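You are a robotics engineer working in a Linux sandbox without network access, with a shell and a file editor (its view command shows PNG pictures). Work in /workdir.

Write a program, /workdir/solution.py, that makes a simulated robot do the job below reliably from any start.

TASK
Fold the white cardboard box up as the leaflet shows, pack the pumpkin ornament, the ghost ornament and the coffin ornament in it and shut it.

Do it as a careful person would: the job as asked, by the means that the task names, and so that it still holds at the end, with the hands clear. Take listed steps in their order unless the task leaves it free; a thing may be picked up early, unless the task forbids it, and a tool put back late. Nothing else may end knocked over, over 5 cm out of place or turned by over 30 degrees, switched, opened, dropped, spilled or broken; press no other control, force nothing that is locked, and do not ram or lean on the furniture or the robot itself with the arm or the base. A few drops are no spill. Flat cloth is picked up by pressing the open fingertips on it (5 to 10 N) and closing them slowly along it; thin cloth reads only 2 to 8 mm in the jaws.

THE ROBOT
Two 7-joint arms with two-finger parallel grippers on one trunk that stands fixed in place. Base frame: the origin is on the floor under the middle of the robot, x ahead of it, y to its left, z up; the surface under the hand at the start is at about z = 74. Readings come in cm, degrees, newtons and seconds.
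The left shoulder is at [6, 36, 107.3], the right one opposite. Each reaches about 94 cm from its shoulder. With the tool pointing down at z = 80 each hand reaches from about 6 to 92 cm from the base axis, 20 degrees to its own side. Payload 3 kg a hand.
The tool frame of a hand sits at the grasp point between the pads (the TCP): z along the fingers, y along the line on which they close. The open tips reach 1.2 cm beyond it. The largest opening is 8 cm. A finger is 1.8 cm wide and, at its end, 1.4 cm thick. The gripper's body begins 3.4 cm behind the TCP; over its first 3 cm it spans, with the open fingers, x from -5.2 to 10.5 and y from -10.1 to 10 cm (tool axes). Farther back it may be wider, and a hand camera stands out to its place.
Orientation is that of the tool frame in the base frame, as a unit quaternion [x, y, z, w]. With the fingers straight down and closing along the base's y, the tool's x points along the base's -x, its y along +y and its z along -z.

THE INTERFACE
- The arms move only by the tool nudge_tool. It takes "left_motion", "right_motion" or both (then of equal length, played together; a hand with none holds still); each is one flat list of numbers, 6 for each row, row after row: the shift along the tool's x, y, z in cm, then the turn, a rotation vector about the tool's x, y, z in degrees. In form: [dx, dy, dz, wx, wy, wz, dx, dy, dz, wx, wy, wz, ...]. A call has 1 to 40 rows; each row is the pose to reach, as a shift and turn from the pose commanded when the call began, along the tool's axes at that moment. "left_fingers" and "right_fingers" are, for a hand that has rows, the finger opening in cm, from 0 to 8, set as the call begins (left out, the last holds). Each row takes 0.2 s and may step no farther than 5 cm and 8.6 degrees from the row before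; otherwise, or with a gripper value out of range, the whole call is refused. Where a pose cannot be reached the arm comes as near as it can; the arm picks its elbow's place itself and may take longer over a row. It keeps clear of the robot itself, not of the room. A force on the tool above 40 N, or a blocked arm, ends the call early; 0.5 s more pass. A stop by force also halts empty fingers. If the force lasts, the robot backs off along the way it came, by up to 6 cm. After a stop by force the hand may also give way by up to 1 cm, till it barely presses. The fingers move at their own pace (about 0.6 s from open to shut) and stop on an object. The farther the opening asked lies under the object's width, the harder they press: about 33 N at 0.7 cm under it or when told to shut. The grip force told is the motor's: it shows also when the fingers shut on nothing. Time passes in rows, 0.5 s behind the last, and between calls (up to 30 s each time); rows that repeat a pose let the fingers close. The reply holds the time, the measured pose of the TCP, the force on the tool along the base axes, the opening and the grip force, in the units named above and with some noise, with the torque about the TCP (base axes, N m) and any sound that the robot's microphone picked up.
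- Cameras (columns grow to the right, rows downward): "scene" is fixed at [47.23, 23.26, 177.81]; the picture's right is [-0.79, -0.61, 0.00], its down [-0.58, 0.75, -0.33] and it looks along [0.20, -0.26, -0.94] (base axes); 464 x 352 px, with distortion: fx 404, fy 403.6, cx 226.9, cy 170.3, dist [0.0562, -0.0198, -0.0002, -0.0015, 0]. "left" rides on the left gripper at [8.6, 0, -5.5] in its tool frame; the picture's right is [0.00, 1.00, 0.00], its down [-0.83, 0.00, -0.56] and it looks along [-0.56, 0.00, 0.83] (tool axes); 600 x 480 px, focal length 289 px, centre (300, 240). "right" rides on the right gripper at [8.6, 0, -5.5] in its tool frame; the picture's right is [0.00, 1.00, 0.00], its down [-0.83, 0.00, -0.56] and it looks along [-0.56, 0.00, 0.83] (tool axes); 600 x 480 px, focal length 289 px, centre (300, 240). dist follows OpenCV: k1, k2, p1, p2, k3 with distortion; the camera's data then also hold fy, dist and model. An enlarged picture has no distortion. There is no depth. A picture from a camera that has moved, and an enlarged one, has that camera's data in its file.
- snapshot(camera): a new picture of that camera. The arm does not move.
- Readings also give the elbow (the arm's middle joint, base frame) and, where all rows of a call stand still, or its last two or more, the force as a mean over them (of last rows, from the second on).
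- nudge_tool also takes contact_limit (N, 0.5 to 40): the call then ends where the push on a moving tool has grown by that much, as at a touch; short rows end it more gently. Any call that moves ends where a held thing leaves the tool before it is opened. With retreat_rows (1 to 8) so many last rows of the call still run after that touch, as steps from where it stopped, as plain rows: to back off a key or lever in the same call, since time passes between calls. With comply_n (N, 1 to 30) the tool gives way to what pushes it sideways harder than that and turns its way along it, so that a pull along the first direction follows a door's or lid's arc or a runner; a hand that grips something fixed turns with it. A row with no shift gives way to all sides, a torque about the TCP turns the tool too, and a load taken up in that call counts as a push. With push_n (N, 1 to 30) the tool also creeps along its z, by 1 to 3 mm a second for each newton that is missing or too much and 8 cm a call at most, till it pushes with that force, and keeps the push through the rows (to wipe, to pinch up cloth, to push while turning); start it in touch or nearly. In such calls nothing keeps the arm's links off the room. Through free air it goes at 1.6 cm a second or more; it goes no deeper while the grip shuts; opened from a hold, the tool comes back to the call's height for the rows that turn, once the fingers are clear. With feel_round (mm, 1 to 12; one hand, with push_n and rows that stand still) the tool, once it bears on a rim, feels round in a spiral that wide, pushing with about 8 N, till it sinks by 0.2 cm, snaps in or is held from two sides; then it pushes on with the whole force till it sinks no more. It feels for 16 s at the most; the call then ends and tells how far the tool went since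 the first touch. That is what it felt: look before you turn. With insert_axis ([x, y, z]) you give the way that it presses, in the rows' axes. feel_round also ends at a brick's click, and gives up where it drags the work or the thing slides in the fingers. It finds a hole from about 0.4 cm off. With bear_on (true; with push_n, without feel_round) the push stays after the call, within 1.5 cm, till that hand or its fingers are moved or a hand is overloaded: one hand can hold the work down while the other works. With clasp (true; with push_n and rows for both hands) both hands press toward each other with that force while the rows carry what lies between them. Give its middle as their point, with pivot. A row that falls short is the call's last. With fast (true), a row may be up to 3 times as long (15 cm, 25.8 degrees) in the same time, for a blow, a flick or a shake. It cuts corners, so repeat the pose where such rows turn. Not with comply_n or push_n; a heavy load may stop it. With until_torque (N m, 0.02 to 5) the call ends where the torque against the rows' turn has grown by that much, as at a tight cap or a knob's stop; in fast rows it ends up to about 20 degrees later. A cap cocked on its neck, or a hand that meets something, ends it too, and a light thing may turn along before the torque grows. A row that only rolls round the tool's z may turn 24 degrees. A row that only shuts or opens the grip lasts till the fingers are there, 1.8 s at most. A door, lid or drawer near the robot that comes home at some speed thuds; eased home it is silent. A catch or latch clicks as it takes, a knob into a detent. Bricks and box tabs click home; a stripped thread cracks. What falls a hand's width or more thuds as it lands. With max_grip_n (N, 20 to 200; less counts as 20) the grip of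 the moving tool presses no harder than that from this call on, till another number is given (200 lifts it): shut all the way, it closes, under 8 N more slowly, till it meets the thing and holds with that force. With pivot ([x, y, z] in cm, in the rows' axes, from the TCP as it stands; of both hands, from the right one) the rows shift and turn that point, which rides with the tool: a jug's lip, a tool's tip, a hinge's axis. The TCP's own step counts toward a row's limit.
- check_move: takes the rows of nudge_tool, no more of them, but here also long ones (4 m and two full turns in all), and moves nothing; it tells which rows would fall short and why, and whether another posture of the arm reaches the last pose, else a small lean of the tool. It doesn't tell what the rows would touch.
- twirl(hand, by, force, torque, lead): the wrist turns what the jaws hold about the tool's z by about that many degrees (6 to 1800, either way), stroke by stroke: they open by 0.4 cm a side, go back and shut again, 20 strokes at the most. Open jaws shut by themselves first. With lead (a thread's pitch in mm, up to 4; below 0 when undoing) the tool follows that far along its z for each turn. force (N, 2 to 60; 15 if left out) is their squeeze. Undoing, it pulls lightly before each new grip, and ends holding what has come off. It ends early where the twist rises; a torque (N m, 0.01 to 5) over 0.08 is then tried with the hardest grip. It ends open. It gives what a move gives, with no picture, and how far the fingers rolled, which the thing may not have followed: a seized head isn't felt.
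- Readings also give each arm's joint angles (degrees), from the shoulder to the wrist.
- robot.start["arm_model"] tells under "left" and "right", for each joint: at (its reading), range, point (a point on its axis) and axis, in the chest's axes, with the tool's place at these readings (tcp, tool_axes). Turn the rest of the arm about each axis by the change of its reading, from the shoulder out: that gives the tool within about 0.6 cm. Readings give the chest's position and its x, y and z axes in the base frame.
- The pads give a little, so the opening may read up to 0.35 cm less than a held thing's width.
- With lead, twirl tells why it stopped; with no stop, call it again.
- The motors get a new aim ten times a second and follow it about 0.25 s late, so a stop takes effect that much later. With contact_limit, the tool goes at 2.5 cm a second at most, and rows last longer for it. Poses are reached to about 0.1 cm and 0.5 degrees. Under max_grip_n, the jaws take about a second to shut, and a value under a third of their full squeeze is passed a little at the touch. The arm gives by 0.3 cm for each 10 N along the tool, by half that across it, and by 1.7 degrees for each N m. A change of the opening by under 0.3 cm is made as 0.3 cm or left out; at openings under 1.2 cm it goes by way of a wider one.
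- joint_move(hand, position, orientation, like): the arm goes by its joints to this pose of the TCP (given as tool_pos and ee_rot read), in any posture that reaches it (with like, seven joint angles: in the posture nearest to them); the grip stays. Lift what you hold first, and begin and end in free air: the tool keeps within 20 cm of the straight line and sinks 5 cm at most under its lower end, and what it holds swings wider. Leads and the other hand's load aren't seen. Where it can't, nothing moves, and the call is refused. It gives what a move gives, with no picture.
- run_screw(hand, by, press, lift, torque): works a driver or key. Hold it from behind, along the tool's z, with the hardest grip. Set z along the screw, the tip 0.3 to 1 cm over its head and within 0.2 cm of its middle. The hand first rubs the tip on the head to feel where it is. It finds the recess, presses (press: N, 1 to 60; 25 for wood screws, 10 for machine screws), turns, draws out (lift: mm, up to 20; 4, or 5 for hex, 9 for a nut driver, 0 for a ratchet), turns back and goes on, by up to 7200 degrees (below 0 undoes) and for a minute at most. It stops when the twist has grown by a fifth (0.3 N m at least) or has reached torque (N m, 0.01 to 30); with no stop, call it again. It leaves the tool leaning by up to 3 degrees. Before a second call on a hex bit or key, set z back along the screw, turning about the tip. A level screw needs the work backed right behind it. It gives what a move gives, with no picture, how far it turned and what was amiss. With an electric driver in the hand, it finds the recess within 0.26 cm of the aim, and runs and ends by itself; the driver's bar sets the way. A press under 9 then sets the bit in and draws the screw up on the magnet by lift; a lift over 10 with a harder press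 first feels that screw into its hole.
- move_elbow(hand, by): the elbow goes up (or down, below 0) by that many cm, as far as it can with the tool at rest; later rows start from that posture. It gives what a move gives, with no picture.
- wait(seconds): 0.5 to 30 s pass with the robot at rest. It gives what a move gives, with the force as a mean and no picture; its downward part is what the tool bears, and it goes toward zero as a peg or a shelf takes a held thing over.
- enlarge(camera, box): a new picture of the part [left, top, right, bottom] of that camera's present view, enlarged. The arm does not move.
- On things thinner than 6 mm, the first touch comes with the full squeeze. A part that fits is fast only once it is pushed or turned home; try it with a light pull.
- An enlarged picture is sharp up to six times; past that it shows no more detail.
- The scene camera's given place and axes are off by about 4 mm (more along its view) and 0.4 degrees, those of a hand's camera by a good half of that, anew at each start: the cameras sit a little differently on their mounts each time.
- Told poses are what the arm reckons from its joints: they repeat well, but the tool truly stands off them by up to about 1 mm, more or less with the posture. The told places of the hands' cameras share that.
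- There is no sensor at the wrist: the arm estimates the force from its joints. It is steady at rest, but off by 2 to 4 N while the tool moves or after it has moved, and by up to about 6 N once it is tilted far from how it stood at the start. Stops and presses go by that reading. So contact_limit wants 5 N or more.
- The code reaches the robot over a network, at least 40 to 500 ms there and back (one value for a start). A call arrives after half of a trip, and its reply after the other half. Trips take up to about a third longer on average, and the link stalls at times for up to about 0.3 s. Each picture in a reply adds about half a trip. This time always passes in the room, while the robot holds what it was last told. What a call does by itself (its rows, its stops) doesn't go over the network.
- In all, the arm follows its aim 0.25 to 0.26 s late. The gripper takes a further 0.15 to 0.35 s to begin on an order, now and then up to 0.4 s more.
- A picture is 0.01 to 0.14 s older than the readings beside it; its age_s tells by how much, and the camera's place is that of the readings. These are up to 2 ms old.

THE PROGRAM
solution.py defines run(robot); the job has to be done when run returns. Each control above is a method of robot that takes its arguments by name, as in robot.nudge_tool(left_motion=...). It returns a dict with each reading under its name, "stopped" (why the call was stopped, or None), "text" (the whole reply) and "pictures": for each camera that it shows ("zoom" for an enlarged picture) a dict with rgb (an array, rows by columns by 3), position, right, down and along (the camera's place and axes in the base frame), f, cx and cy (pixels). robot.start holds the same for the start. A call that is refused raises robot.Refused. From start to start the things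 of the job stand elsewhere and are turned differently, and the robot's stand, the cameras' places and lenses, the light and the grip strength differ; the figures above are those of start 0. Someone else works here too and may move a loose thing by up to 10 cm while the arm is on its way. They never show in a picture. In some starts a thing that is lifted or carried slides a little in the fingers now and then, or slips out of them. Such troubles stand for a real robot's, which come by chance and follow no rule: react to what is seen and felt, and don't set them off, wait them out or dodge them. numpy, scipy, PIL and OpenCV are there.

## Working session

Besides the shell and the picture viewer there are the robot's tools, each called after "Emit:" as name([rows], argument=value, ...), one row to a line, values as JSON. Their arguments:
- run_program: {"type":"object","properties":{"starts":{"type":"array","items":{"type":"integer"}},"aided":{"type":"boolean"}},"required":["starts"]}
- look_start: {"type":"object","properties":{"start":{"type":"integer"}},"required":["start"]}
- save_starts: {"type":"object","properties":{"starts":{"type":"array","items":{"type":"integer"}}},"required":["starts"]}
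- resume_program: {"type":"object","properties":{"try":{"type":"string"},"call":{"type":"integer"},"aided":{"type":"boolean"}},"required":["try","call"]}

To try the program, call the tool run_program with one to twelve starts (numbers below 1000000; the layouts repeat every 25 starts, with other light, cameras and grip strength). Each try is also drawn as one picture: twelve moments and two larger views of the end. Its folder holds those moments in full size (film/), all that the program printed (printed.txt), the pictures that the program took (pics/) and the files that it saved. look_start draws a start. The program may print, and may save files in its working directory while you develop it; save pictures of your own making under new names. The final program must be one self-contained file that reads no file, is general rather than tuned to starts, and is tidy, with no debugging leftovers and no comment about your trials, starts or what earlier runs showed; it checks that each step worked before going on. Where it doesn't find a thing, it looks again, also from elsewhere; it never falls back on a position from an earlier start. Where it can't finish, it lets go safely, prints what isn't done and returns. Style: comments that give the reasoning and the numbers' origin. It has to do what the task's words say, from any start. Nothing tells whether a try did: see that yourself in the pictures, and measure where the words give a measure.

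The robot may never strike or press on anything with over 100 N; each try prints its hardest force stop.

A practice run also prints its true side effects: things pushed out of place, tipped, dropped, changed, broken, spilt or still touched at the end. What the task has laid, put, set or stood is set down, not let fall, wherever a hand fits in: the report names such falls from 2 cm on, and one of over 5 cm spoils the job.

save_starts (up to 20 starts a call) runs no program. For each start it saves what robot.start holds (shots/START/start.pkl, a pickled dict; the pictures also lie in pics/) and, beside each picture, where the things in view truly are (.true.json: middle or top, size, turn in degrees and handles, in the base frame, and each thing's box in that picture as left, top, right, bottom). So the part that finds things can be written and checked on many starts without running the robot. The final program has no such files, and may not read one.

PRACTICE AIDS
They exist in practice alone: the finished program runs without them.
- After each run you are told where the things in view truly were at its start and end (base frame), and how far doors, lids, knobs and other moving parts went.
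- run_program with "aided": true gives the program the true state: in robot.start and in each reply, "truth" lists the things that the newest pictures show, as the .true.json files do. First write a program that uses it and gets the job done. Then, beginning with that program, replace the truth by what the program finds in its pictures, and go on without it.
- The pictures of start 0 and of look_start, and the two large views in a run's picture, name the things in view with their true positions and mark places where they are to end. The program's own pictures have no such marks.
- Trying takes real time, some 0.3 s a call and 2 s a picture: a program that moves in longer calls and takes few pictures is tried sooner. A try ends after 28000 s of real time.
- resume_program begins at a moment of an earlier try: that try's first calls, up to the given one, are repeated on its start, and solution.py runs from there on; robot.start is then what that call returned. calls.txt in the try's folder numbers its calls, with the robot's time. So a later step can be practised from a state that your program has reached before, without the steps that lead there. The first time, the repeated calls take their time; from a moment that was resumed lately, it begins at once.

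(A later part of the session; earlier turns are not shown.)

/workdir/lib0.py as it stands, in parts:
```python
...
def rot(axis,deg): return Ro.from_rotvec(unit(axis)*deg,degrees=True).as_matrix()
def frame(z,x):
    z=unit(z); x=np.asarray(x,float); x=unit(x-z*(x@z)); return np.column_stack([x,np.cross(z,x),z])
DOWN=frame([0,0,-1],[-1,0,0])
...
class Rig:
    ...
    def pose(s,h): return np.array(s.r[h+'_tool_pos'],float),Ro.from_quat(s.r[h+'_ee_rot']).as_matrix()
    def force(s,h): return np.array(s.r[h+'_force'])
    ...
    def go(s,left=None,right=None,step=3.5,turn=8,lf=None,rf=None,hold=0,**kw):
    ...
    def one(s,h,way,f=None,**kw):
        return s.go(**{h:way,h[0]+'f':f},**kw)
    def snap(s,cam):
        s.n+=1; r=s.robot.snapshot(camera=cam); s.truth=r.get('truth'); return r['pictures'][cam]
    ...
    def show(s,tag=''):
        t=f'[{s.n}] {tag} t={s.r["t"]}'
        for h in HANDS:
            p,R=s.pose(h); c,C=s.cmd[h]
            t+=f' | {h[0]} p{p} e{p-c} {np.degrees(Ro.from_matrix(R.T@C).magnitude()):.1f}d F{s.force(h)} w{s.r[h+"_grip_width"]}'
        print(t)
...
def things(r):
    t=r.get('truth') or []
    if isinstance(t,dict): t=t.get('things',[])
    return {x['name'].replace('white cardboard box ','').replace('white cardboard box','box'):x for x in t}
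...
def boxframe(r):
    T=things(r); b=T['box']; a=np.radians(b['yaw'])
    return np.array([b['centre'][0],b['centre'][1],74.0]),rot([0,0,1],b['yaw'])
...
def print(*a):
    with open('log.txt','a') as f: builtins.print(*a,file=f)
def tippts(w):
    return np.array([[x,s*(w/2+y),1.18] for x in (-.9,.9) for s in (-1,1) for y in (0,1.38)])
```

```bash
cd /workdir; cat $(ls -d runs/* | tail -1)/log.txt | cut -c1-170
```

```text
[67.6  8.3 74. ]
pad4
STOP stopped in row 4 (right hand): the force on the tool passed its limit at 40 N (the readings are from after the stop); the commanded pose is now the measured one
STOP stopped in row 9 (left hand): the force on the tool changed by as much as was asked; the commanded pose now lies on the row's line, as far along as the tool got
touch tcp [-9.67  5.97  1.54] e [0. 0. 0.] F [-0.3 -0.4  0.9] Fr [ 0.1 -0.7  0.6] box [67.6, 8.3, 74.2] LS 0.0
rest tcp [-9.67  5.97  1.54] e [0. 0. 0.] F [-0.5 -0.2  0.8] Fr [ 0.1 -0.6  0.6] box [67.6, 8.3, 74.2] LS 0.0
 x-13.0 tcp [-9.08  6.03  1.54] e [ 0.02  0.03 -0.04] F [-0.5 -1.1 -0.4] Fr [ 0.  -0.7  0.6] box [67.6, 8.3, 74.2] LS 0.0
 x-12.8 tcp [-8.84  5.98  1.58] e [ 0.06 -0.02 -0.  ] F [-0.9 -0.9 -0.6] Fr [ 0.1 -0.6  0.6] box [67.6, 8.3, 74.2] LS 0.0
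 x-12.7 tcp [-8.77  6.06  1.59] e [0.03 0.06 0.01] F [-0.7 -1.1 -0.5] Fr [ 0.1 -0.6  0.6] box [67.6, 8.3, 74.2] LS 0.0
 x-12.6 tcp [-8.63  6.05  1.58] e [ 0.07  0.05 -0.  ] F [-0.8 -1.2 -0.7] Fr [ 0.  -0.6  0.6] box [67.6, 8.3, 74.2] LS 0.0
 x-12.5 tcp [-8.56  5.97  1.58] e [ 0.04 -0.03 -0.  ] F [-0.4 -1.  -0.4] Fr [ 0.  -0.6  0.6] box [67.7, 8.3, 74.2] LS 0.0
 x-12.4 tcp [-8.49  6.05  1.58] e [ 0.01  0.05 -0.  ] F [-0.6 -1.3 -0.8] Fr [ 0.1 -0.6  0.6] box [67.8, 8.3, 74.2] LS 0.0
 x-12.3 tcp [-8.34  6.05  1.58] e [ 0.06  0.04 -0.  ] F [-0.3 -1.2 -0.9] Fr [ 0.1 -0.6  0.5] box [67.9, 8.3, 74.2] LS 0.0
 x-12.2 tcp [-8.19  6.03  1.57] e [ 0.11  0.03 -0.01] F [-0.7 -1.2 -0.8] Fr [ 0.  -0.6  0.6] box [68.1, 8.3, 74.2] LS -0.0
 z0.2 tcp [-8.23  6.02  1.72] e [ 0.04  0.02 -0.02] F [-0.2 -0.8 -1.1] Fr [ 0.1 -0.6  0.6] box [68.1, 8.3, 74.2] LS -0.0
 z0.5 tcp [-8.23  6.04  1.97] e [-0.03  0.04 -0.07] F [ 0.  -0.3 -1.3] Fr [ 0.  -0.6  0.5] box [68.1, 8.3, 74.2] LS -0.0
 z1 tcp [-7.96  6.01  2.52] e [ 0.04  0.01 -0.02] F [-0.3 -0.1 -0.8] Fr [ 0.1 -0.6  0.7] box [68.1, 8.3, 74.2] LS -0.0
off tcp [-10.14   5.98   7.53] e [-0.04 -0.02 -0.02] F [ 1.   1.2 -3.1] Fr [ 0.1 -0.6  0.7] box [68.1, 8.3, 74.2] LS -0.0
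side0
STOP stopped in row 4 (right hand): the force on the tool passed its limit at 40 N (the readings are from after the stop); the commanded pose is now the measured one
STOP stopped in row 8 (left hand): the force on the tool changed by as much as was asked; the commanded pose now lies on the row's line, as far along as the tool got
touch tcp [-14.31   6.07   1.18] e [0. 0. 0.] F [0.3 0.  2. ] Fr [-0.2  0.7  1.1] box [68.1, 8.3, 74.2] LS 0.0
rest tcp [-14.31   6.07   1.19] e [0.   0.   0.01] F [ 0.3 -0.1  1.8] Fr [-0.2  0.7  0.9] box [68.1, 8.3, 74.2] LS 0.0
 x-13.0 tcp [-13.96   5.96   1.23] e [-0.06 -0.04  0.  ] F [-0.8  0.6  0.2] Fr [-0.1  0.8  1.1] box [68.1, 8.3, 74.2] LS 0.0
 x-12.8 tcp [-13.71   5.91   1.24] e [-0.01 -0.09  0.01] F [-0.8  0.6  0.4] Fr [-0.2  0.8  1.1] box [68.1, 8.3, 74.2] LS 0.0
 x-12.7 tcp [-13.66   5.99   1.25] e [-0.06 -0.01  0.02] F [-0.9  0.   0.4] Fr [-0.1  0.8  1.1] box [68.1, 8.3, 74.2] LS 0.0
 x-12.6 tcp [-13.58   5.9    1.23] e [-0.08 -0.09  0.  ] F [-0.6  0.   0.9] Fr [-0.1  0.8  1.1] box [68.1, 8.3, 74.2] LS 0.0
 x-12.5 tcp [-13.45   5.96   1.23] e [-0.05 -0.04  0.  ] F [-0.3 -0.2  0.4] Fr [-0.1  0.8  1.2] box [68.1, 8.3, 74.2] LS 0.0
 x-12.4 tcp [-13.31   5.97   1.22] e [-0.01 -0.03 -0.01] F [-0.4 -0.5  0.4] Fr [-0.2  0.8  1. ] box [68.3, 8.3, 74.2] LS -0.0
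 x-12.3 tcp [-13.31   5.97   1.22] e [-0.11 -0.03 -0.01] F [-0.6 -0.5  0.4] Fr [-0.1  0.8  1.1] box [68.3, 8.3, 74.2] LS -0.0
 x-12.2 tcp [-13.16   5.95   1.25] e [-0.06 -0.05  0.02] F [-0.6 -0.7  0.1] Fr [-0.1  0.8  1.1] box [68.4, 8.3, 74.2] LS -0.0
 z0.2 tcp [-13.09   6.02   1.35] e [-0.02  0.02 -0.04] F [-0.1 -0.9 -0.1] Fr [-0.1  0.7  1. ] box [68.5, 8.3, 74.2] LS 0.0
 z0.5 tcp [-13.03   5.91   1.65] e [-0.03 -0.09 -0.04] F [ 1.4 -1.1 -1.3] Fr [-0.1  0.7  1. ] box [68.5, 8.3, 74.2] LS 0.0
 z1 tcp [-12.89   5.92   2.19] e [-0.09 -0.08  0.  ] F [ 1.3 -1.  -1.8] Fr [-0.1  0.8  1. ] box [68.5, 8.3, 74.2] LS 0.0
off tcp [-14.98   5.97   7.16] e [-0.08 -0.03 -0.02] F [ 1.1  0.7 -1.6] Fr [-0.1  0.8  0.9] box [68.5, 8.3, 74.2] LS 0.0
side45
STOP stopped in row 9 (left hand): the force on the tool changed by as much as was asked; the commanded pose now lies on the row's line, as far along as the tool got
touch tcp [-13.79   5.98   1.44] e [0. 0. 0.] F [0.7 0.2 0.9] Fr [ 2.  -0.5  1.9] box [68.6, 8.4, 74.1] LS 0.0
rest tcp [-13.79   5.98   1.44] e [0. 0. 0.] F [0.7 0.2 0.8] Fr [ 2.  -0.2  1.7] box [68.6, 8.4, 74.2] LS 0.0
 x-13.0 tcp [-13.18   5.96   1.46] e [ 0.02 -0.04 -0.02] F [-0.3  0.3  0.1] Fr [ 1.7 -0.2  1.8] box [68.6, 8.4, 74.2] LS 0.0
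 x-12.8 tcp [-12.97   6.01   1.46] e [ 0.03  0.01 -0.02] F [-0.4 -0.8 -0.2] Fr [ 1.7 -0.1  1.7] box [68.6, 8.4, 74.2] LS -0.0
 x-12.7 tcp [-12.85   5.99   1.5 ] e [ 0.05 -0.01  0.02] F [-0.5 -0.7  0.4] Fr [ 1.9 -0.2  1.6] box [68.7, 8.4, 74.2] LS -0.0
 x-12.6 tcp [-12.85   5.99   1.5 ] e [-0.05 -0.01  0.02] F [-0.6 -0.6  0.3] Fr [ 2.  -0.1  1.7] box [68.7, 8.4, 74.2] LS -0.0
 x-12.5 tcp [-12.71   5.98   1.52] e [-0.01 -0.02  0.04] F [-0.7 -0.3  0.6] Fr [ 1.7 -0.1  1.7] box [68.8, 8.3, 74.1] LS -0.0
 x-12.4 tcp [-12.59   5.96   1.53] e [ 0.01 -0.04  0.05] F [-1.4  0.3  2.7] Fr [ 1.7 -0.2  1.7] box [68.9, 8.3, 74.2] LS -0.0
 x-12.3 tcp [-12.5    5.96   1.56] e [ 0.   -0.04  0.08] F [-0.8 -0.7  2.4] Fr [ 1.7 -0.1  1.7] box [69.0, 8.3, 74.2] LS -0.0
 x-12.2 tcp [-12.46   5.97   1.55] e [-0.06 -0.03  0.07] F [-1.3 -0.4  2.7] Fr [ 1.9 -0.1  1.6] box [69.1, 8.3, 74.2] LS -0.0
 z0.2 tcp [-12.28   5.98   1.64] e [ 0.09 -0.02  0.  ] F [ 0.1  0.3 -0.7] Fr [ 2.1 -0.2  1.8] box [69.1, 8.3, 74.2] LS -0.0
 z0.5 tcp [-12.29   5.97   1.9 ] e [ 0.01 -0.03 -0.04] F [ 1.   0.4 -1.2] Fr [ 1.9 -0.3  1.8] box [69.1, 8.3, 74.2] LS -0.0
 z1 tcp [-12.06   6.04   2.39] e [ 0.04  0.04 -0.05] F [ 0.6  0.6 -1.7] Fr [ 1.6 -0.1  1.9] box [69.1, 8.3, 74.2] LS -0.0
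off tcp [-14.18   5.98   7.46] e [ 0.02 -0.02 -0.01] F [ 1.6  0.7 -2.3] Fr [ 1.6 -0.3  1.8] box [69.1, 8.3, 74.2] LS -0.0
back0
STOP stopped in row 9 (left hand): the force on the tool changed by as much as was asked; the commanded pose now lies on the row's line, as far along as the tool got
touch tcp [-14.86   6.01   1.18] e [0. 0. 0.] F [1.4 0.4 1.7] Fr [ 0.9 -0.8  1. ] box [69.2, 8.3, 74.2] LS 0.0
rest tcp [-14.86   6.01   1.18] e [0. 0. 0.] F [1.3 0.4 1.8] Fr [ 0.9 -0.8  1. ] box [69.2, 8.3, 74.2] LS 0.0
 x-13.0 tcp [-14.4    5.99   1.18] e [-0.02 -0.01 -0.04] F [0.4 0.1 1.2] Fr [ 0.8 -0.3  0.7] box [69.2, 8.3, 74.2] LS 0.0
 x-12.8 tcp [-14.17   5.95   1.2 ] e [ 0.01 -0.05 -0.02] F [ 0.4 -0.2  0.7] Fr [ 0.7 -0.5  0.5] box [69.2, 8.3, 74.2] LS 0.0
 x-12.7 tcp [-14.04   5.97   1.2 ] e [ 0.04 -0.03 -0.02] F [ 0.3 -0.1  0.7] Fr [ 0.8 -0.5  0.5] box [69.2, 8.3, 74.2] LS 0.0
 x-12.6 tcp [-13.94   6.03   1.18] e [ 0.04  0.03 -0.04] F [ 0.  -0.6  0.4] Fr [ 0.8 -0.5  0.5] box [69.2, 8.3, 74.2] LS 0.0
 x-12.5 tcp [-13.91   5.95   1.18] e [-0.03 -0.05 -0.04] F [ 0.  -0.1  0.3] Fr [ 0.7 -0.5  0.5] box [69.2, 8.3, 74.2] LS 0.0
 x-12.4 tcp [-13.78   5.97   1.2 ] e [ 0.   -0.03 -0.02] F [0.  0.  0.4] Fr [ 0.8 -0.5  0.6] box [69.3, 8.3, 74.2] LS -0.0
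 x-12.3 tcp [-13.61   5.97   1.2 ] e [ 0.07 -0.03 -0.02] F [-0.1 -0.5  0.2] Fr [ 0.8 -0.6  0.5] box [69.4, 8.3, 74.2] LS -0.0
 x-12.2 tcp [-13.61   5.97   1.2 ] e [-0.03 -0.03 -0.02] F [ 0.  -0.5  0.2] Fr [ 0.8 -0.5  0.5] box [69.4, 8.3, 74.2] LS -0.0
 z0.2 tcp [-13.54   5.9    1.35] e [ 0.01 -0.1  -0.03] F [ 0.6  0.1 -0.5] Fr [ 0.8 -0.6  0.5] box [69.5, 8.3, 74.2] LS 0.0
 z0.5 tcp [-13.44   6.     1.67] e [ 0.04 -0.   -0.01] F [ 0.6 -1.  -1. ] Fr [ 0.7 -0.6  0.7] box [69.5, 8.3, 74.2] LS 0.0
 z1 tcp [-13.25   6.02   2.16] e [ 0.03  0.02 -0.02] F [ 0.  -0.8 -1.9] Fr [ 0.9 -0.4  0.6] box [69.5, 8.3, 74.2] LS 0.0
off tcp [-15.39   5.97   7.2 ] e [-0.01 -0.03  0.02] F [ 0.4  0.8 -2.1] Fr [0.  0.1 0.1] box [69.5, 8.4, 74.1] LS 0.0
```

```bash
cd /workdir
cat > e3.py <<'E'
def run(robot):
    g=Rig(robot)
    g.one('left',[(g.pose('left')[0]+[0,0,1],g.pose('left')[1])])
    O,B=boxframe(g.r); print(O)
    W=lambda p:O+B@np.array(p,float)
    RR=B@frame([0,np.sin(np.radians(20)),-np.cos(np.radians(20))],[0,-1,0])
    def S(t):
        p,R=g.pose('left'); T=things(g.r)
        print(t,'tcp',B.T@(p-O),'e',p-g.cmd['left'][0],'F',g.force('left'),'Fr',g.force('right'),'box',T['box']['centre'],'LS',T['left side']['now'] if 'left side' in T else None)
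    for name,R,w in (('pad4',rot([0,1,0],-4)@frame([0,0,-1],[0,1,0]),8),('side0',DOWN,0),('back0',frame([0,0,-1],[0,1,0]),0)):
        print(name)
        R=B@R
        g.go(right=[(W([5,-6,4]),RR)],left=[(W([-14,10,10]),R)],rf=0,lf=w)
        O,B2=boxframe(g.r)
        g.go(right=[(W([5,-6,2]),RR)],step=1.5)
        g.go(right=[g.cmd['right']],hold=8,push_n=10,bear_on=True); g.cmd['right']=g.pose('right'); print(g.r['text'][-300:]) if name=='pad4' else 0
        P=tippts(w)@(B.T@R).T
        if w: P=P[P[:,0]<0]
        low=P[:,2].min(); front=P[P[:,2]<low+.6][:,0].max()
        L=lambda x,z:(W([x-front,6,z-low]),R)
        g.go(left=[L(-13.5,1)])
        g.go(left=[L(-13.,.06)],step=.3)
        z0=0
        for x in (-12.8,-12.65,-12.5,-12.4,-12.3,-12.2):
            ok=g.go(left=[L(x,z0+.06)],step=.1,hold=2); S(f' x{x}')
            if not ok or abs(g.force('left')[0])>5: break
        for dx,dz in ((.03,.2),(.1,.5),(.3,1)):
            g.go(left=[L(x+dx,z0+dz)],step=.1,hold=2); S(f' z{dz}')
        g.go(left=[L(-14,1.5),L(-14,6)],step=1,hold=1); S('off')
E
cat lib0.py e3.py > solution.py; cat > last.sh <<'E'
#!/bin/bash
cat $(ls -d /workdir/runs/* | tail -1)/log.txt | cut -c1-${1:-200}
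E
chmod +x last.sh
```

```text
(no output)
```

Emit:
resume_program(try="006_start13", call=12, aided=true)

```text
start 13: the program ran to its end; ended at 104 s after 46 calls; force stops 0; side effects: order box is still touched; picture: runs/008_start13/film.png
truly, at the start (base frame, cm): white cardboard box middle [71.7, 7.2, 74.1], turned 1.0 degrees; pumpkin ornament middle [60.6, -19.1, 75.8], turned -83.0 degrees; white cardboard box inside top [71.7, 7.4, 74.3], turned 1.0 degrees; ghost ornament middle [69.2, -18.1, 75.8], turned -83.0 degrees; coffin ornament middle [77.9, -17.0, 75.8], turned -83.0 degrees; white cardboard box left back ear middle [61.5, 17.7, 74.1], turned to 0.0 degrees (shut 90.0, open 0.0); ornament board middle [69.2, -18.1, 74.4], turned -83.0 degrees; white cardboard box left lid wing middle [62.4, 28.2, 74.1], turned to 0.0 degrees (shut 90.0, open 0.0); white cardboard box left side middle [61.6, 7.1, 74.1], turned to -0.0 degrees (shut 90.0, open 0.0); white cardboard box back wall middle [71.6, 17.9, 74.1], turned to -0.0 degrees (shut 90.0, open 0.0); white cardboard box lid middle [71.5, 28.0, 74.1], turned to 0.0 degrees (shut 90.0, open 0.0); white cardboard box left front ear middle [61.7, -3.6, 74.1], turned to -0.0 degrees (shut 90.0, open 0.0); pumpkin lid middle [78.6, -36.5, 77.7], turned -90.0 degrees; white cardboard box inner wall middle [71.8, -8.9, 74.1], turned to 0.0 degrees (shut 90.0, open 0.0); white cardboard box wall top middle [71.8, -6.2, 74.1], turned to -0.0 degrees (shut 90.0, open 0.0); white cardboard box front wall middle [71.8, -3.4, 74.1], turned to -0.0 degrees (shut 90.0, open 0.0)
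truly, at the end (base frame, cm): white cardboard box middle [68.3, 8.8, 74.1], turned -3.0 degrees; pumpkin ornament middle [60.6, -19.1, 75.8], turned -83.0 degrees; white cardboard box inside top [68.3, 9.0, 74.3], turned -3.0 degrees; ghost ornament middle [69.2, -18.1, 75.8], turned -83.0 degrees; coffin ornament middle [77.9, -17.0, 75.8], turned -83.0 degrees; white cardboard box front wall middle [67.8, -1.8, 74.2], turned to 0.1 degrees (shut 90.0, open 0.0); white cardboard box right front ear middle [77.9, -2.4, 74.2], turned to 0.1 degrees (shut 90.0, open 0.0); white cardboard box right side middle [78.4, 8.3, 74.2], turned to 1.0 degrees (shut 90.0, open 0.0); white cardboard box wall top middle [67.6, -4.6, 74.2], turned to -0.0 degrees (shut 90.0, open 0.0); white cardboard box left back ear middle [58.8, 19.9, 74.2], turned to -0.0 degrees (shut 90.0, open 0.0); white cardboard box left side middle [58.2, 9.3, 74.2], turned to 0.7 degrees (shut 90.0, open 0.0); white cardboard box inner wall middle [67.5, -7.3, 74.2], turned to -0.0 degrees (shut 90.0, open 0.0); white cardboard box left front ear middle [57.7, -1.4, 74.2], turned to -0.0 degrees (shut 90.0, open 0.0); white cardboard box right back ear middle [79.0, 18.9, 74.2], turned to 0.0 degrees (shut 90.0, open 0.0); white cardboard box back wall middle [68.9, 19.4, 74.2], turned to 0.0 degrees (shut 90.0, open 0.0); white cardboard box left lid wing middle [60.3, 30.3, 74.2], turned to 0.0 degrees (shut 90.0, open 0.0)
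truly, parts that move: white cardboard box left back ear turns from 90 (shut) to 0 (open) degrees: 0 at the start, 0 to 0 on the way, -0 at the end; white cardboard box left lid wing turns from 90 (shut) to 0 (open) degrees: 0 at the start, 0 to 0 on the way, 0 at the end; white cardboard box left side turns from 90 (shut) to 0 (open) degrees: -0 at the start, -0 to 5 on the way, 0.7 at the end; white cardboard box back wall turns from 90 (shut) to 0 (open) degrees: -0 at the start, -0 to -0 on the way, 0 at the end; white cardboard box lid turns from 90 (shut) to 0 (open) degrees: 0 at the start, 0 to 0 on the way, -0 at the end; white cardboard box left front ear turns from 90 (shut) to 0 (open) degrees: -0 at the start, -0 to -0 on the way, -0 at the end; white cardboard box inner wall turns from 90 (shut) to 0 (open) degrees: 0 at the start, 0 to 0 on the way, -0 at the end; white cardboard box wall top turns from 90 (shut) to 0 (open) degrees: -0 at the start, -0 to -0 on the way, -0 at the end
```

```bash
cd /workdir; ./last.sh
```

```text
[67.6  8.3 74. ]
pad4
ht_grasp_force: 26.1
right_joint angles: [11.8, 64.0, 21.8, 73.1, -1.7, 36.7, -67.2]
right_elbow: [36.48, -26.5, 114.31]
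right joints allow a turn about the tool's z of: [210.0, -160.0]
chest position: [-0.04, 0.0, 107.31]
chest axes: [[1.0, 0.0, 0.0002], [0.0, 1.0, 0.0001], [-0.0002, -0.0001, 1.0]]
 x-12.8 tcp [-8.97  6.05  1.54] e [-0.07  0.06 -0.07] F [ 0.8 -0.9 -0.5] Fr [ 0.4 -1.6 10.5] box [67.7, 8.4, 74.1] LS 0.0
 x-12.65 tcp [-8.86  6.06  1.56] e [-0.11  0.06 -0.05] F [ 0.9 -0.8 -1.4] Fr [ 0.5 -1.5 10.3] box [67.7, 8.4, 74.1] LS 0.0
 x-12.5 tcp [-8.6   6.03  1.61] e [-0.    0.03 -0.  ] F [ 0.4 -0.8 -1. ] Fr [ 0.5 -1.5 10.2] box [67.7, 8.4, 74.1] LS 0.0
 x-12.4 tcp [-8.56  6.05  1.62] e [-0.06  0.05  0.01] F [ 0.4 -1.4 -1.3] Fr [ 0.6 -1.5 10.5] box [67.7, 8.4, 74.1] LS -0.0
 x-12.3 tcp [-8.47  6.05  1.6 ] e [-0.07  0.05 -0.01] F [-1.2 -1.  -1.3] Fr [ 0.9 -1.1 10.3] box [67.8, 8.4, 74.1] LS 0.0
 x-12.2 tcp [-8.35  6.05  1.64] e [-0.05  0.05  0.03] F [-1.1 -1.3 -1.4] Fr [-0.4 -0.5 10.5] box [67.8, 8.5, 74.1] LS 0.0
 z0.2 tcp [-8.34  6.05  1.75] e [-0.07  0.05 -0.  ] F [ 0.6 -1.1 -1.9] Fr [-0.4 -0.5 10.5] box [67.8, 8.5, 74.1] LS 0.0
 z0.5 tcp [-8.25  6.03  1.98] e [-0.05  0.03 -0.07] F [ 0.1 -0.9 -2.2] Fr [-0.4 -0.5 10.5] box [67.8, 8.5, 74.1] LS 0.0
 z1 tcp [-8.07  6.1   2.48] e [-0.07  0.1  -0.07] F [-0.3 -1.  -1.9] Fr [-0.3 -0.5 10.4] box [67.8, 8.5, 74.1] LS 0.0
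off tcp [-10.19   6.07   7.46] e [-0.09  0.07 -0.09] F [ 1.3 -0.3 -1.9] Fr [-0.2 -0.4 10.7] box [67.8, 8.5, 74.1] LS 0.0
side0
 x-12.8 tcp [-13.8    6.     1.22] e [-0.1   0.   -0.02] F [0.4 0.8 0.1] Fr [-0.1 -0.7  9.6] box [68.0, 8.6, 74.1] LS 0.0
 x-12.65 tcp [-13.65   6.01   1.22] e [-0.1   0.01 -0.02] F [0.6 0.4 0.3] Fr [-0.1 -0.6  9.5] box [68.0, 8.6, 74.1] LS 0.0
 x-12.5 tcp [-13.47   6.02   1.23] e [-0.07  0.02 -0.01] F [0.2 0.3 0.3] Fr [-0.1 -0.7  9.6] box [68.0, 8.6, 74.1] LS 0.0
 x-12.4 tcp [-13.36   6.02   1.23] e [-0.06  0.02 -0.01] F [0.2 0.4 0.4] Fr [ 0.  -0.6  9.5] box [68.0, 8.6, 74.1] LS 0.0
 x-12.3 tcp [-13.3    6.06   1.25] e [-0.1   0.06  0.01] F [0.4 0.2 0.2] Fr [ 0.  -0.6  9.5] box [68.0, 8.6, 74.1] LS 0.0
 x-12.2 tcp [-13.2    6.05   1.17] e [-0.1   0.05 -0.07] F [-0.8 -0.2  0.8] Fr [ 0.4 -0.4  9.4] box [68.0, 8.6, 74.1] LS -0.0
 z0.2 tcp [-13.13   6.08   1.42] e [-0.06  0.08  0.04] F [-0.3  0.1 -0.8] Fr [-0.9 -1.1 10.9] box [68.0, 8.7, 74.1] LS 1.1
 z0.5 tcp [-13.05   6.09   1.68] e [-0.05  0.09  0.  ] F [ 0.4 -0.2 -1. ] Fr [3.2 1.3 8.2] box [68.1, 8.7, 74.1] LS 1.3
 z1 tcp [-12.88   6.06   2.15] e [-0.08  0.06 -0.03] F [ 0.4 -0.2 -0.5] Fr [ 0.1 -2.2 11. ] box [68.1, 8.7, 74.1] LS 1.3
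off tcp [-14.96   6.     7.16] e [-0.06  0.   -0.02] F [ 1.2  1.2 -1.6] Fr [ 0.1 -2.2 11.2] box [68.1, 8.7, 74.1] LS 1.3
back0
 x-12.8 tcp [-14.18   6.09   1.21] e [ 0.    0.09 -0.03] F [-0.8 -0.6  0.2] Fr [ 0.3 -0.8  9.7] box [68.2, 8.8, 74.1] LS 1.2
 x-12.65 tcp [-14.1    6.08   1.25] e [-0.07  0.09  0.01] F [-0.9 -0.3  0. ] Fr [ 0.3 -0.9  9.7] box [68.2, 8.8, 74.1] LS 1.2
 x-12.5 tcp [-13.93   6.07   1.19] e [-0.05  0.07 -0.05] F [-0.8  0.  -0.2] Fr [ 0.4 -0.9  9.8] box [68.2, 8.8, 74.1] LS 1.2
 x-12.4 tcp [-13.83   6.04   1.2 ] e [-0.05  0.04 -0.04] F [-1.2 -0.2 -0.5] Fr [ 0.3 -1.   9.8] box [68.2, 8.8, 74.1] LS 1.2
 x-12.3 tcp [-13.72   6.05   1.2 ] e [-0.04  0.05 -0.04] F [-1.5 -0.5 -0.5] Fr [ 0.3 -1.   9.9] box [68.2, 8.8, 74.1] LS 1.1
 x-12.2 tcp [-13.72   6.05   1.2 ] e [-0.14  0.05 -0.04] F [-1.5 -0.3 -0.6] Fr [ 0.4 -1.   9.8] box [68.2, 8.8, 74.1] LS 1.1
 z0.2 tcp [-13.62   6.04   1.26] e [-0.07  0.04 -0.12] F [-3.5  0.2 -1.4] Fr [ 0.7 -0.9  9.8] box [68.2, 8.8, 74.2] LS 1.8
 z0.5 tcp [-13.57   6.1    1.57] e [-0.09  0.11 -0.11] F [-3.3  0.6 -2.8] Fr [ 1.2 -0.7  9.6] box [68.3, 8.8, 74.2] LS 4.3
 z1 tcp [-13.41   6.15   2.03] e [-0.13  0.15 -0.15] F [-3.4  1.1 -3.3] Fr [ 2.3 -0.6  9.9] box [68.3, 8.8, 74.3] LS 5.0
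off tcp [-15.39   6.1    7.18] e [-0.01  0.1   0.  ] F [ 1.1  0.4 -1.1] Fr [ 1.2 -2.4  9.5] box [68.3, 8.8, 74.1] LS 0.7
```

```bash
cd /workdir; cat > e4.py <<'E'
def run(robot):
    g=Rig(robot)
    g.one('left',[(g.pose('left')[0]+[0,0,1],g.pose('left')[1])])
    O,B=boxframe(g.r); print(O)
    W=lambda p:O+B@np.array(p,float)
    RR=B@frame([0,0,-1],[1,0,0])
    def S(t):
        p,R=g.pose('left'); T=things(g.r)
        print(t,'t',g.r['t'],'tcp',B.T@(p-O),'F',g.force('left'),'Fr',g.force('right'),'box',T['box']['centre'],T['box']['yaw'],T['box']['tilt'],'LS',T['left side']['now'] if 'left side' in T else None,'lfe',T['left front ear']['now'] if 'left front ear' in T else None)
    R=B@DOWN
    g.go(left=[(W([-16,4,10]),R)],lf=0)
    g.go(right=[(W([4,-6,10]),B@frame([0,0,-1],[.1,-1,0])),(W([4,0,8]),RR),(W([4,0,1.8]),RR)],rf=8); g.show()
    g.go(right=[g.cmd['right']],hold=8,push_n=12,bear_on=True); g.cmd['right']=g.pose('right')
    O,B=boxframe(g.r)
    L=lambda x,z:(W([x-.9,0,z+1.18]),R)
    g.go(left=[L(-13.5,1)])
    g.go(left=[L(-13.,.06)],step=.3)
    for x in (-12.6,-12.4,-12.3,-12.2,-12.1):
        ok=g.go(left=[L(x,.06)],step=.1,hold=2); S(f' x{x}')
        if not ok or abs(g.force('left')[0])>5: break
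    for dx,dz in ((.05,.2),(.15,.5),(.4,1),(.9,1.5),(2,1.8)):
        g.go(left=[L(x+dx,dz)],step=.1,hold=2); S(f' z{dz}')
    g.go(left=[L(-12,1.5)],step=.5,hold=2); S('back')
    for x,z in ((-9.5,2),(-8.7,2.5),(-7.8,3),(-7,3.3),(-6,3.3),(-5,3.3),(-4.3,3)):
        g.go(left=[L(x,z)],step=.4,hold=2); S(f'push {x}')
        g.go(left=[L(-11.5,2)],step=1,hold=1); S('   back')
    for i in range(3):
        g.r=robot.wait(seconds=10); S('wait')
    g.snap('left'); g.snap('right')
E
cat lib0.py e4.py > solution.py
```

```text
(no output)
```

Emit:
resume_program(try="006_start13", call=12, aided=true)

```text
start 13: the program ran to its end; ended at 121 s after 36 calls; force stops 0; side effects: order box is still touched; picture: runs/009_start13/film.png
truly, at the start (base frame, cm): white cardboard box middle [71.7, 7.2, 74.1], turned 1.0 degrees; pumpkin ornament middle [60.6, -19.1, 75.8], turned -83.0 degrees; white cardboard box inside top [71.7, 7.4, 74.3], turned 1.0 degrees; ghost ornament middle [69.2, -18.1, 75.8], turned -83.0 degrees; coffin ornament middle [77.9, -17.0, 75.8], turned -83.0 degrees; white cardboard box left back ear middle [61.5, 17.7, 74.1], turned to 0.0 degrees (shut 90.0, open 0.0); ornament board middle [69.2, -18.1, 74.4], turned -83.0 degrees; white cardboard box left lid wing middle [62.4, 28.2, 74.1], turned to 0.0 degrees (shut 90.0, open 0.0); white cardboard box left side middle [61.6, 7.1, 74.1], turned to -0.0 degrees (shut 90.0, open 0.0); white cardboard box back wall middle [71.6, 17.9, 74.1], turned to -0.0 degrees (shut 90.0, open 0.0); white cardboard box lid middle [71.5, 28.0, 74.1], turned to 0.0 degrees (shut 90.0, open 0.0); white cardboard box left front ear middle [61.7, -3.6, 74.1], turned to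 -0.0 degrees (shut 90.0, open 0.0); pumpkin lid middle [78.6, -36.5, 77.7], turned -90.0 degrees; white cardboard box inner wall middle [71.8, -8.9, 74.1], turned to 0.0 degrees (shut 90.0, open 0.0); white cardboard box wall top middle [71.8, -6.2, 74.1], turned to -0.0 degrees (shut 90.0, open 0.0); white cardboard box front wall middle [71.8, -3.4, 74.1], turned to -0.0 degrees (shut 90.0, open 0.0)
truly, at the end (base frame, cm): white cardboard box middle [67.8, 8.4, 74.1], turned -1.0 degrees; pumpkin ornament middle [60.6, -19.1, 75.8], turned -83.0 degrees; white cardboard box inside top [67.8, 8.6, 74.3], turned -1.0 degrees; ghost ornament middle [69.2, -18.1, 75.8], turned -83.0 degrees; coffin ornament middle [77.9, -17.0, 75.8], turned -83.0 degrees; white cardboard box right side middle [77.9, 8.2, 74.2], turned to 0.0 degrees (shut 90.0, open 0.0); white cardboard box front wall middle [67.6, -2.2, 74.2], turned to 0.0 degrees (shut 90.0, open 0.0); white cardboard box back wall middle [68.0, 19.0, 74.1], turned to 0.0 degrees (shut 90.0, open 0.0); white cardboard box right back ear middle [78.1, 18.8, 74.2], turned to 0.0 degrees (shut 90.0, open 0.0); white cardboard box right front ear middle [77.7, -2.5, 74.2], turned to 0.0 degrees (shut 90.0, open 0.0); white cardboard box wall top middle [67.5, -5.0, 74.2], turned to -0.0 degrees (shut 90.0, open 0.0); white cardboard box left side middle [57.7, 8.6, 74.2], turned to 0.0 degrees (shut 90.0, open 0.0); white cardboard box inner wall middle [67.5, -7.8, 74.2], turned to -0.0 degrees (shut 90.0, open 0.0); white cardboard box left back ear middle [57.9, 19.2, 74.2], turned to 0.0 degrees (shut 90.0, open 0.0); white cardboard box left front ear middle [57.5, -2.2, 74.2], turned to 0.0 degrees (shut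 90.0, open 0.0); white cardboard box lid middle [68.2, 29.1, 74.1], turned to -0.0 degrees (shut 90.0, open 0.0)
truly, parts that move: white cardboard box left back ear turns from 90 (shut) to 0 (open) degrees: 0 at the start, 0 to 0 on the way, 0 at the end; white cardboard box left lid wing turns from 90 (shut) to 0 (open) degrees: 0 at the start, 0 to 0 on the way, 0 at the end; white cardboard box left side turns from 90 (shut) to 0 (open) degrees: -0 at the start, -0 to -0 on the way, 0 at the end; white cardboard box back wall turns from 90 (shut) to 0 (open) degrees: -0 at the start, -0 to -0 on the way, 0 at the end; white cardboard box lid turns from 90 (shut) to 0 (open) degrees: 0 at the start, 0 to 0 on the way, -0 at the end; white cardboard box left front ear turns from 90 (shut) to 0 (open) degrees: -0 at the start, -0 to -0 on the way, 0 at the end; white cardboard box inner wall turns from 90 (shut) to 0 (open) degrees: 0 at the start, 0 to 0 on the way, -0 at the end; white cardboard box wall top turns from 90 (shut) to 0 (open) degrees: -0 at the start, -0 to -0 on the way, -0 at the end
```

```bash
cd /workdir; ./last.sh
```

```text
[67.6  8.3 74. ]
[3]  t=31.8 | l p[51.65 12.61 83.95] e[-0.02  0.03 -0.05] 0.5d F[ 0.3 -0.9 -0.3] w0.0 | r p[71.53  8.25 75.73] e[-0.07  0.02 -0.07] 0.4d F[ 1.2  0.2 -0.1] w8.01
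 x-12.6 t 36.4 tcp [-15.96   3.77   9.43] F [ 0.  -0.4  0.4] Fr [-2.3 -1.4 11.1] box [67.8, 8.4, 74.1] -1.0 0 LS 0.0 lfe 0.0
 x-12.4 t 38.0 tcp [-15.96   3.77   9.43] F [-0.1 -0.3  0.4] Fr [-2.  -1.3 11.1] box [67.8, 8.4, 74.1] -1.0 0 LS 0.0 lfe 0.0
 x-12.3 t 39.4 tcp [-15.96   3.77   9.43] F [-0.1 -0.4  0.4] Fr [-1.9 -1.1 11. ] box [67.8, 8.4, 74.1] -1.0 0 LS 0.0 lfe 0.0
 x-12.2 t 40.8 tcp [-15.96   3.77   9.43] F [-0.1 -0.3  0.3] Fr [-1.8 -1.1 10.9] box [67.8, 8.4, 74.1] -1.0 0 LS 0.0 lfe 0.0
 x-12.1 t 42.1 tcp [-15.96   3.77   9.43] F [-0.1 -0.3  0.4] Fr [-1.6 -1.  10.9] box [67.8, 8.4, 74.1] -1.0 0 LS 0.0 lfe 0.0
 z0.2 t 43.7 tcp [-15.96   3.77   9.43] F [-0.1 -0.3  0.4] Fr [-1.6 -0.8 10.9] box [67.8, 8.4, 74.1] -1.0 0 LS 0.0 lfe 0.0
 z0.5 t 45.6 tcp [-15.9    3.8    9.51] F [ 0.  -0.4 -0.5] Fr [-1.4 -0.7 10.7] box [67.8, 8.4, 74.1] -1.0 0 LS 0.0 lfe 0.0
 z1 t 47.2 tcp [-15.9    3.8    9.51] F [ 0.  -0.4 -0.5] Fr [-1.2 -0.6 10.8] box [67.8, 8.4, 74.1] -1.0 0 LS 0.0 lfe 0.0
 z1.5 t 48.8 tcp [-15.9    3.8    9.51] F [ 0.1 -0.5 -0.5] Fr [-1.2 -0.7 10.8] box [67.8, 8.4, 74.1] -1.0 0 LS 0.0 lfe 0.0
 z1.8 t 50.3 tcp [-15.9    3.8    9.51] F [ 0.  -0.4 -0.5] Fr [-1.  -0.6 10.6] box [67.8, 8.4, 74.1] -1.0 0 LS 0.0 lfe 0.0
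back t 52.3 tcp [-17.8    3.75   9.27] F [ 0.4 -0.3  0.1] Fr [-2.7 -1.4 12.9] box [67.8, 8.4, 74.1] -1.0 0 LS 0.0 lfe 0.0
push -9.5 t 54.0 tcp [-16.33   3.8    9.59] F [-0.7 -0.7 -1.2] Fr [-2.4 -1.3 12.8] box [67.8, 8.4, 74.1] -1.0 0 LS 0.0 lfe 0.0
   back t 55.4 tcp [-18.29   3.74   9.58] F [ 1.9 -0.5 -1.7] Fr [-2.2 -1.  12.7] box [67.8, 8.4, 74.1] -1.0 0 LS 0.0 lfe 0.0
push -8.7 t 57.6 tcp [-16.47   3.75   9.91] F [-0.9 -0.5 -1.3] Fr [-2.1 -1.  12.6] box [67.8, 8.4, 74.1] -1.0 0 LS 0.0 lfe 0.0
   back t 59.1 tcp [-19.27   3.78   9.38] F [ 1.6  0.3 -0.3] Fr [-1.9 -0.9 12.6] box [67.8, 8.4, 74.1] -1.0 0 LS 0.0 lfe 0.0
push -7.8 t 61.5 tcp [-16.7    3.77  10.13] F [-1.7 -0.5 -1.1] Fr [-1.8 -0.7 12.6] box [67.8, 8.4, 74.1] -1.0 0 LS 0.0 lfe 0.0
   back t 63.3 tcp [-20.36   3.8    9.12] F [ 2.1 -1.  -0.8] Fr [-1.5 -0.7 12.5] box [67.8, 8.4, 74.1] -1.0 0 LS 0.0 lfe 0.0
push -7 t 66.2 tcp [-16.68   3.8   10.14] F [ 0.2 -0.8 -1.2] Fr [-1.4 -0.6 12.5] box [67.8, 8.4, 74.1] -1.0 0 LS 0.0 lfe 0.0
   back t 68.3 tcp [-21.21   3.81   8.87] F [ 1.7 -0.9 -0.7] Fr [-1.4 -0.4 12.4] box [67.8, 8.4, 74.1] -1.0 0 LS 0.0 lfe 0.0
push -6 t 71.9 tcp [-16.46   3.77   9.96] F [-0.8  0.2 -0.1] Fr [-1.  -0.3 12.5] box [67.8, 8.4, 74.1] -1.0 0 LS 0.0 lfe 0.0
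   back t 74.1 tcp [-21.98   3.77   8.7 ] F [ 2.2 -0.3  1. ] Fr [ 2.6  0.8 11.4] box [67.8, 8.4, 74.1] -1.0 0 LS 0.0 lfe 0.0
push -5 t 78.0 tcp [-16.4    3.77   9.73] F [ 0.4  0.6 -0.8] Fr [ 2.4  0.7 11.5] box [67.8, 8.4, 74.1] -1.0 0 LS 0.0 lfe 0.0
   back t 80.4 tcp [-22.92   3.78   8.51] F [1.4 0.7 0.8] Fr [ 2.3  0.6 11.6] box [67.8, 8.4, 74.1] -1.0 0 LS 0.0 lfe 0.0
push -4.3 t 85.0 tcp [-16.35   3.78   9.36] F [-1.1  0.   0.1] Fr [ 2.1  0.5 11.5] box [67.8, 8.4, 74.1] -1.0 0 LS 0.0 lfe 0.0
   back t 87.5 tcp [-23.5    3.79   8.38] F [1.8 0.2 0.5] Fr [ 2.2  0.5 11.6] box [67.8, 8.4, 74.1] -1.0 0 LS 0.0 lfe 0.0
wait t 98.3 tcp [-23.49   3.8    8.38] F [1.9 0.3 0.5] Fr [ 1.8  0.3 11.8] box [67.8, 8.4, 74.1] -1.0 0 LS 0.0 lfe 0.0
wait t 109.0 tcp [-23.49   3.8    8.38] F [1.8 0.3 0.5] Fr [ 1.7  0.1 11.9] box [67.8, 8.4, 74.1] -1.0 0 LS 0.0 lfe 0.0
wait t 119.8 tcp [-23.49   3.8    8.38] F [1.8 0.3 0.4] Fr [ 1.5  0.  11.9] box [67.8, 8.4, 74.1] -1.0 0 LS 0.0 lfe 0.0
```

```bash
cd /workdir; ls runs/009_start13/film; python3 -c "
from PIL import Image
print(Image.open('runs/009_start13/film.png').size)"; sed -n 15,19p runs/009_start13/calls.txt
```

```text
00_20s.png
01_27s.png
02_38s.png
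03_44s.png
04_49s.png
05_59s.png
06_66s.png
07_78s.png
08_85s.png
09_98s.png
10_120s.png
11_121s.png
(1280, 1000)
15 31.8 s nudge_tool
16 32.8 s nudge_tool
17 33.9 s nudge_tool
18 35.0 s nudge_tool
19 36.4 s nudge_tool
```

View /workdir/runs/009_start13/film.png

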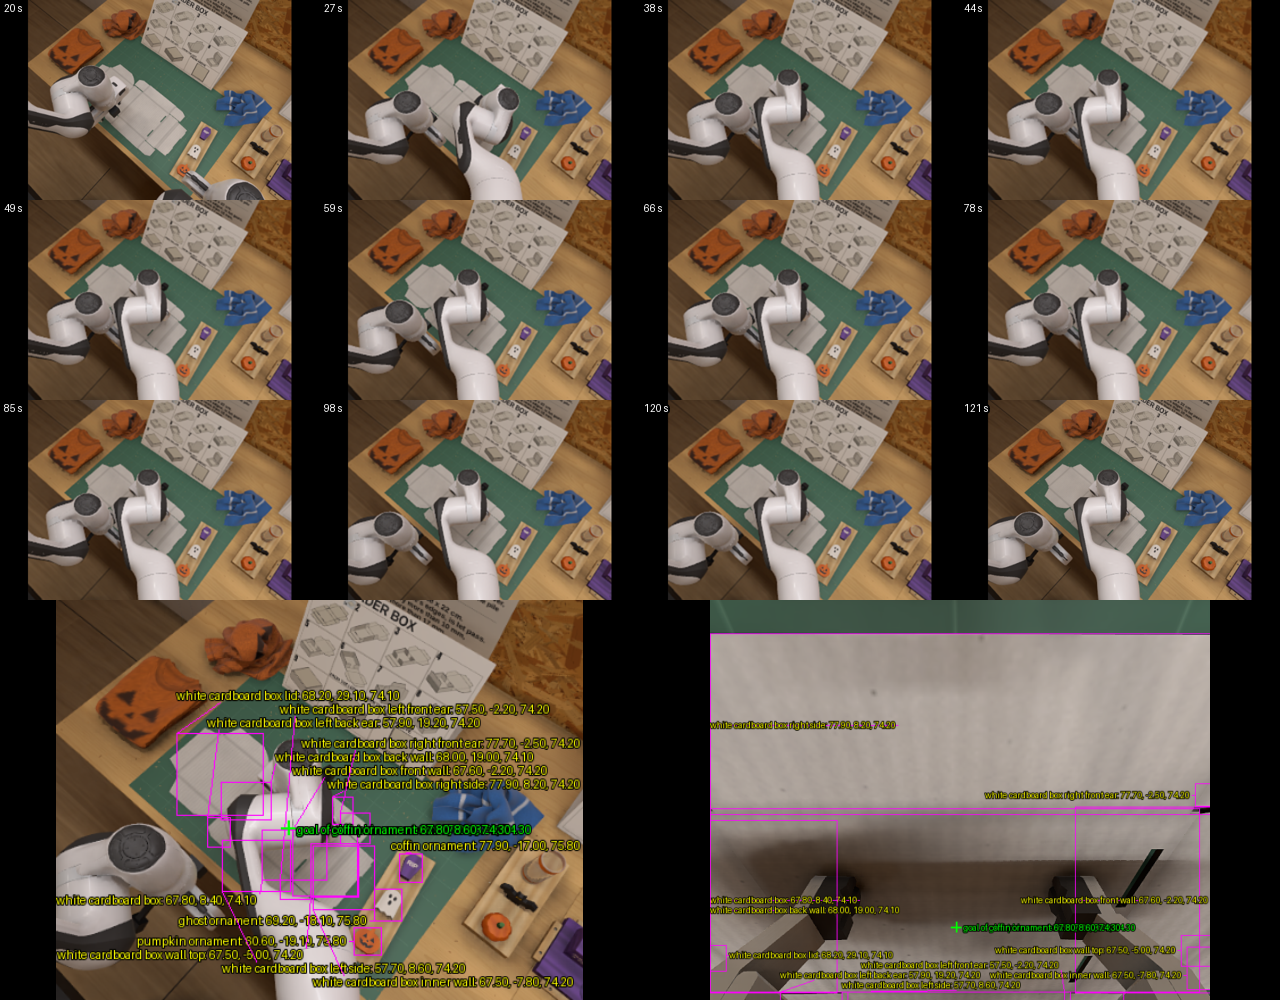

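```bash
cd /workdir
cat > e5.py <<'E'
def run(robot):
    g=Rig(robot)
    O,B=boxframe(g.r); print(O)
    def S(t):
        p,R=g.pose('left'); T=things(g.r)
        print(t,'t',g.r['t'],'tcp',p,'F',g.force('left'),'box',T['box']['centre'],T['box']['yaw'])
    for name,R,N,st in (('flat',DOWN,8,.4),('flat',DOWN,20,.4),('flat',DOWN,20,2),('tilt',rot([0,1,0],-20)@DOWN,8,.4),('tilt',rot([0,1,0],-20)@DOWN,20,2)):
        O,B=boxframe(g.r)
        p=O+[0,5,0]
        g.go(left=[(p+[0,0,5],R),(p+[0,0,2.0],R)],lf=8)
        g.go(left=[g.cmd['left']],hold=8,push_n=N); g.cmd['left']=g.pose('left'); S(f'{name} {N} {st}')
        p=g.cmd['left'][0]
        g.go(left=[(p+[0,4,0],R)],step=st,push_n=N); g.cmd['left']=g.pose('left'); S(' +y4')
        g.go(left=[(p,R)],step=st,push_n=N); g.cmd['left']=g.pose('left'); S(' back')
        g.go(left=[(p,rot([0,0,1],20)@R)],turn=st*4,push_n=N); g.cmd['left']=g.pose('left'); S(' turn20')
        g.go(left=[(p,R)],turn=st*4,push_n=N); g.cmd['left']=g.pose('left'); S(' back')
        g.go(left=[(p+[0,0,3],R)])
    print(g.r['text'])
    g.go(left=[([62,30,95],DOWN)])
    for tR in (0,20,40):
        RR=rot([1,0,0],tR)@frame([0,0,-1],[0,-1,0])
        g.go(right=[([62,0,95],RR)])
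        for tL in (0,20,40):
            RL=rot([1,0,0],-tL)@frame([0,0,-1],[0,1,0])
            g.go(left=[([62,30,95],RL)])
            g.go(left=[([62,0,95],RL)]); print(tR,tL,g.pose('left')[0],g.pose('right')[0],g.r['stopped'],[l for l in g.r['text'].split('\n') if len(l)>100])
            g.cmd['left']=g.pose('left')
        g.go(left=[([62,30,95],RL)])
    r=robot.check_move(left_motion=list(g.cmd['left'][1].T@np.array([0,-30,0]))+[0,0,0]); print({k:v for k,v in r.items() if k!='truth'})
E
cat lib0.py e5.py > solution.py
```

```text
(no output)
```

Emit:
resume_program(try="006_start13", call=10, aided=true)

```text
start 13: the program ran to its end; ended at 157 s after 61 calls; force stops 5, the hardest at 102 N; side effects: none; picture: runs/010_start13/film.png
truly, at the start (base frame, cm): white cardboard box middle [71.7, 7.2, 74.1], turned 1.0 degrees; pumpkin ornament middle [60.6, -19.1, 75.8], turned -83.0 degrees; white cardboard box inside top [71.7, 7.4, 74.3], turned 1.0 degrees; ghost ornament middle [69.2, -18.1, 75.8], turned -83.0 degrees; coffin ornament middle [77.9, -17.0, 75.8], turned -83.0 degrees; white cardboard box left back ear middle [61.5, 17.7, 74.1], turned to 0.0 degrees (shut 90.0, open 0.0); ornament board middle [69.2, -18.1, 74.4], turned -83.0 degrees; white cardboard box left lid wing middle [62.4, 28.2, 74.1], turned to 0.0 degrees (shut 90.0, open 0.0); white cardboard box left side middle [61.6, 7.1, 74.1], turned to -0.0 degrees (shut 90.0, open 0.0); white cardboard box back wall middle [71.6, 17.9, 74.1], turned to -0.0 degrees (shut 90.0, open 0.0); white cardboard box lid middle [71.5, 28.0, 74.1], turned to 0.0 degrees (shut 90.0, open 0.0); white cardboard box left front ear middle [61.7, -3.6, 74.1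], turned to -0.0 degrees (shut 90.0, open 0.0); pumpkin lid middle [78.6, -36.5, 77.7], turned -90.0 degrees; white cardboard box inner wall middle [71.8, -8.9, 74.1], turned to 0.0 degrees (shut 90.0, open 0.0); white cardboard box wall top middle [71.8, -6.2, 74.1], turned to -0.0 degrees (shut 90.0, open 0.0); white cardboard box front wall middle [71.8, -3.4, 74.1], turned to -0.0 degrees (shut 90.0, open 0.0)
truly, at the end (base frame, cm): white cardboard box middle [68.8, 8.9, 74.2], turned 7.0 degrees; white cardboard box inside top [68.8, 9.1, 74.3], turned 7.0 degrees; ghost ornament middle [69.2, -18.1, 75.8], turned -83.0 degrees; coffin ornament middle [77.9, -17.0, 75.8], turned -83.0 degrees; white cardboard box left front ear middle [60.0, -2.9, 74.2], turned to 0.0 degrees (shut 90.0, open 0.0); white cardboard box lid middle [66.5, 29.5, 74.2], turned to -0.0 degrees (shut 90.0, open 0.0); white cardboard box left lid wing middle [57.4, 28.8, 74.2], turned to 0.2 degrees (shut 90.0, open 0.0); white cardboard box wall top middle [70.3, -4.4, 74.2], turned to 0.0 degrees (shut 90.0, open 0.0); white cardboard box inner wall middle [70.7, -7.1, 74.2], turned to 0.0 degrees (shut 90.0, open 0.0); white cardboard box front wall middle [70.0, -1.6, 74.2], turned to 0.0 degrees (shut 90.0, open 0.0); white cardboard box lid flap middle [65.4, 39.1, 74.2], turned to 0.0 degrees (shut 90.0, open 0.0); white cardboard box back wall middle [67.6, 19.5, 74.2], turned to 0.0 degrees (shut 90.0, open 0.0); ornament board middle [69.2, -18.1, 74.4], turned -83.0 degrees; white cardboard box left back ear middle [57.6, 18.3, 74.2], turned to 0.1 degrees (shut 90.0, open 0.0); white cardboard box right lid wing middle [75.5, 30.9, 74.2], turned to 0.1 degrees (shut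 90.0, open 0.0); white cardboard box left side middle [58.8, 7.8, 74.2], turned to 0.1 degrees (shut 90.0, open 0.0)
truly, parts that move: white cardboard box left back ear turns from 90 (shut) to 0 (open) degrees: 0 at the start, 0 to 0.1 on the way, 0.1 at the end; white cardboard box left lid wing turns from 90 (shut) to 0 (open) degrees: 0 at the start, 0 to 0.2 on the way, 0.2 at the end; white cardboard box left side turns from 90 (shut) to 0 (open) degrees: -0 at the start, -0 to 0.1 on the way, 0.1 at the end; white cardboard box back wall turns from 90 (shut) to 0 (open) degrees: -0 at the start, -0 to -0 on the way, 0 at the end; white cardboard box lid turns from 90 (shut) to 0 (open) degrees: 0 at the start, 0 to 0 on the way, -0 at the end; white cardboard box left front ear turns from 90 (shut) to 0 (open) degrees: -0 at the start, -0 to -0 on the way, 0 at the end; white cardboard box inner wall turns from 90 (shut) to 0 (open) degrees: 0 at the start, 0 to 0 on the way, 0 at the end; white cardboard box wall top turns from 90 (shut) to 0 (open) degrees: -0 at the start, -0 to -0 on the way, 0 at the end
```

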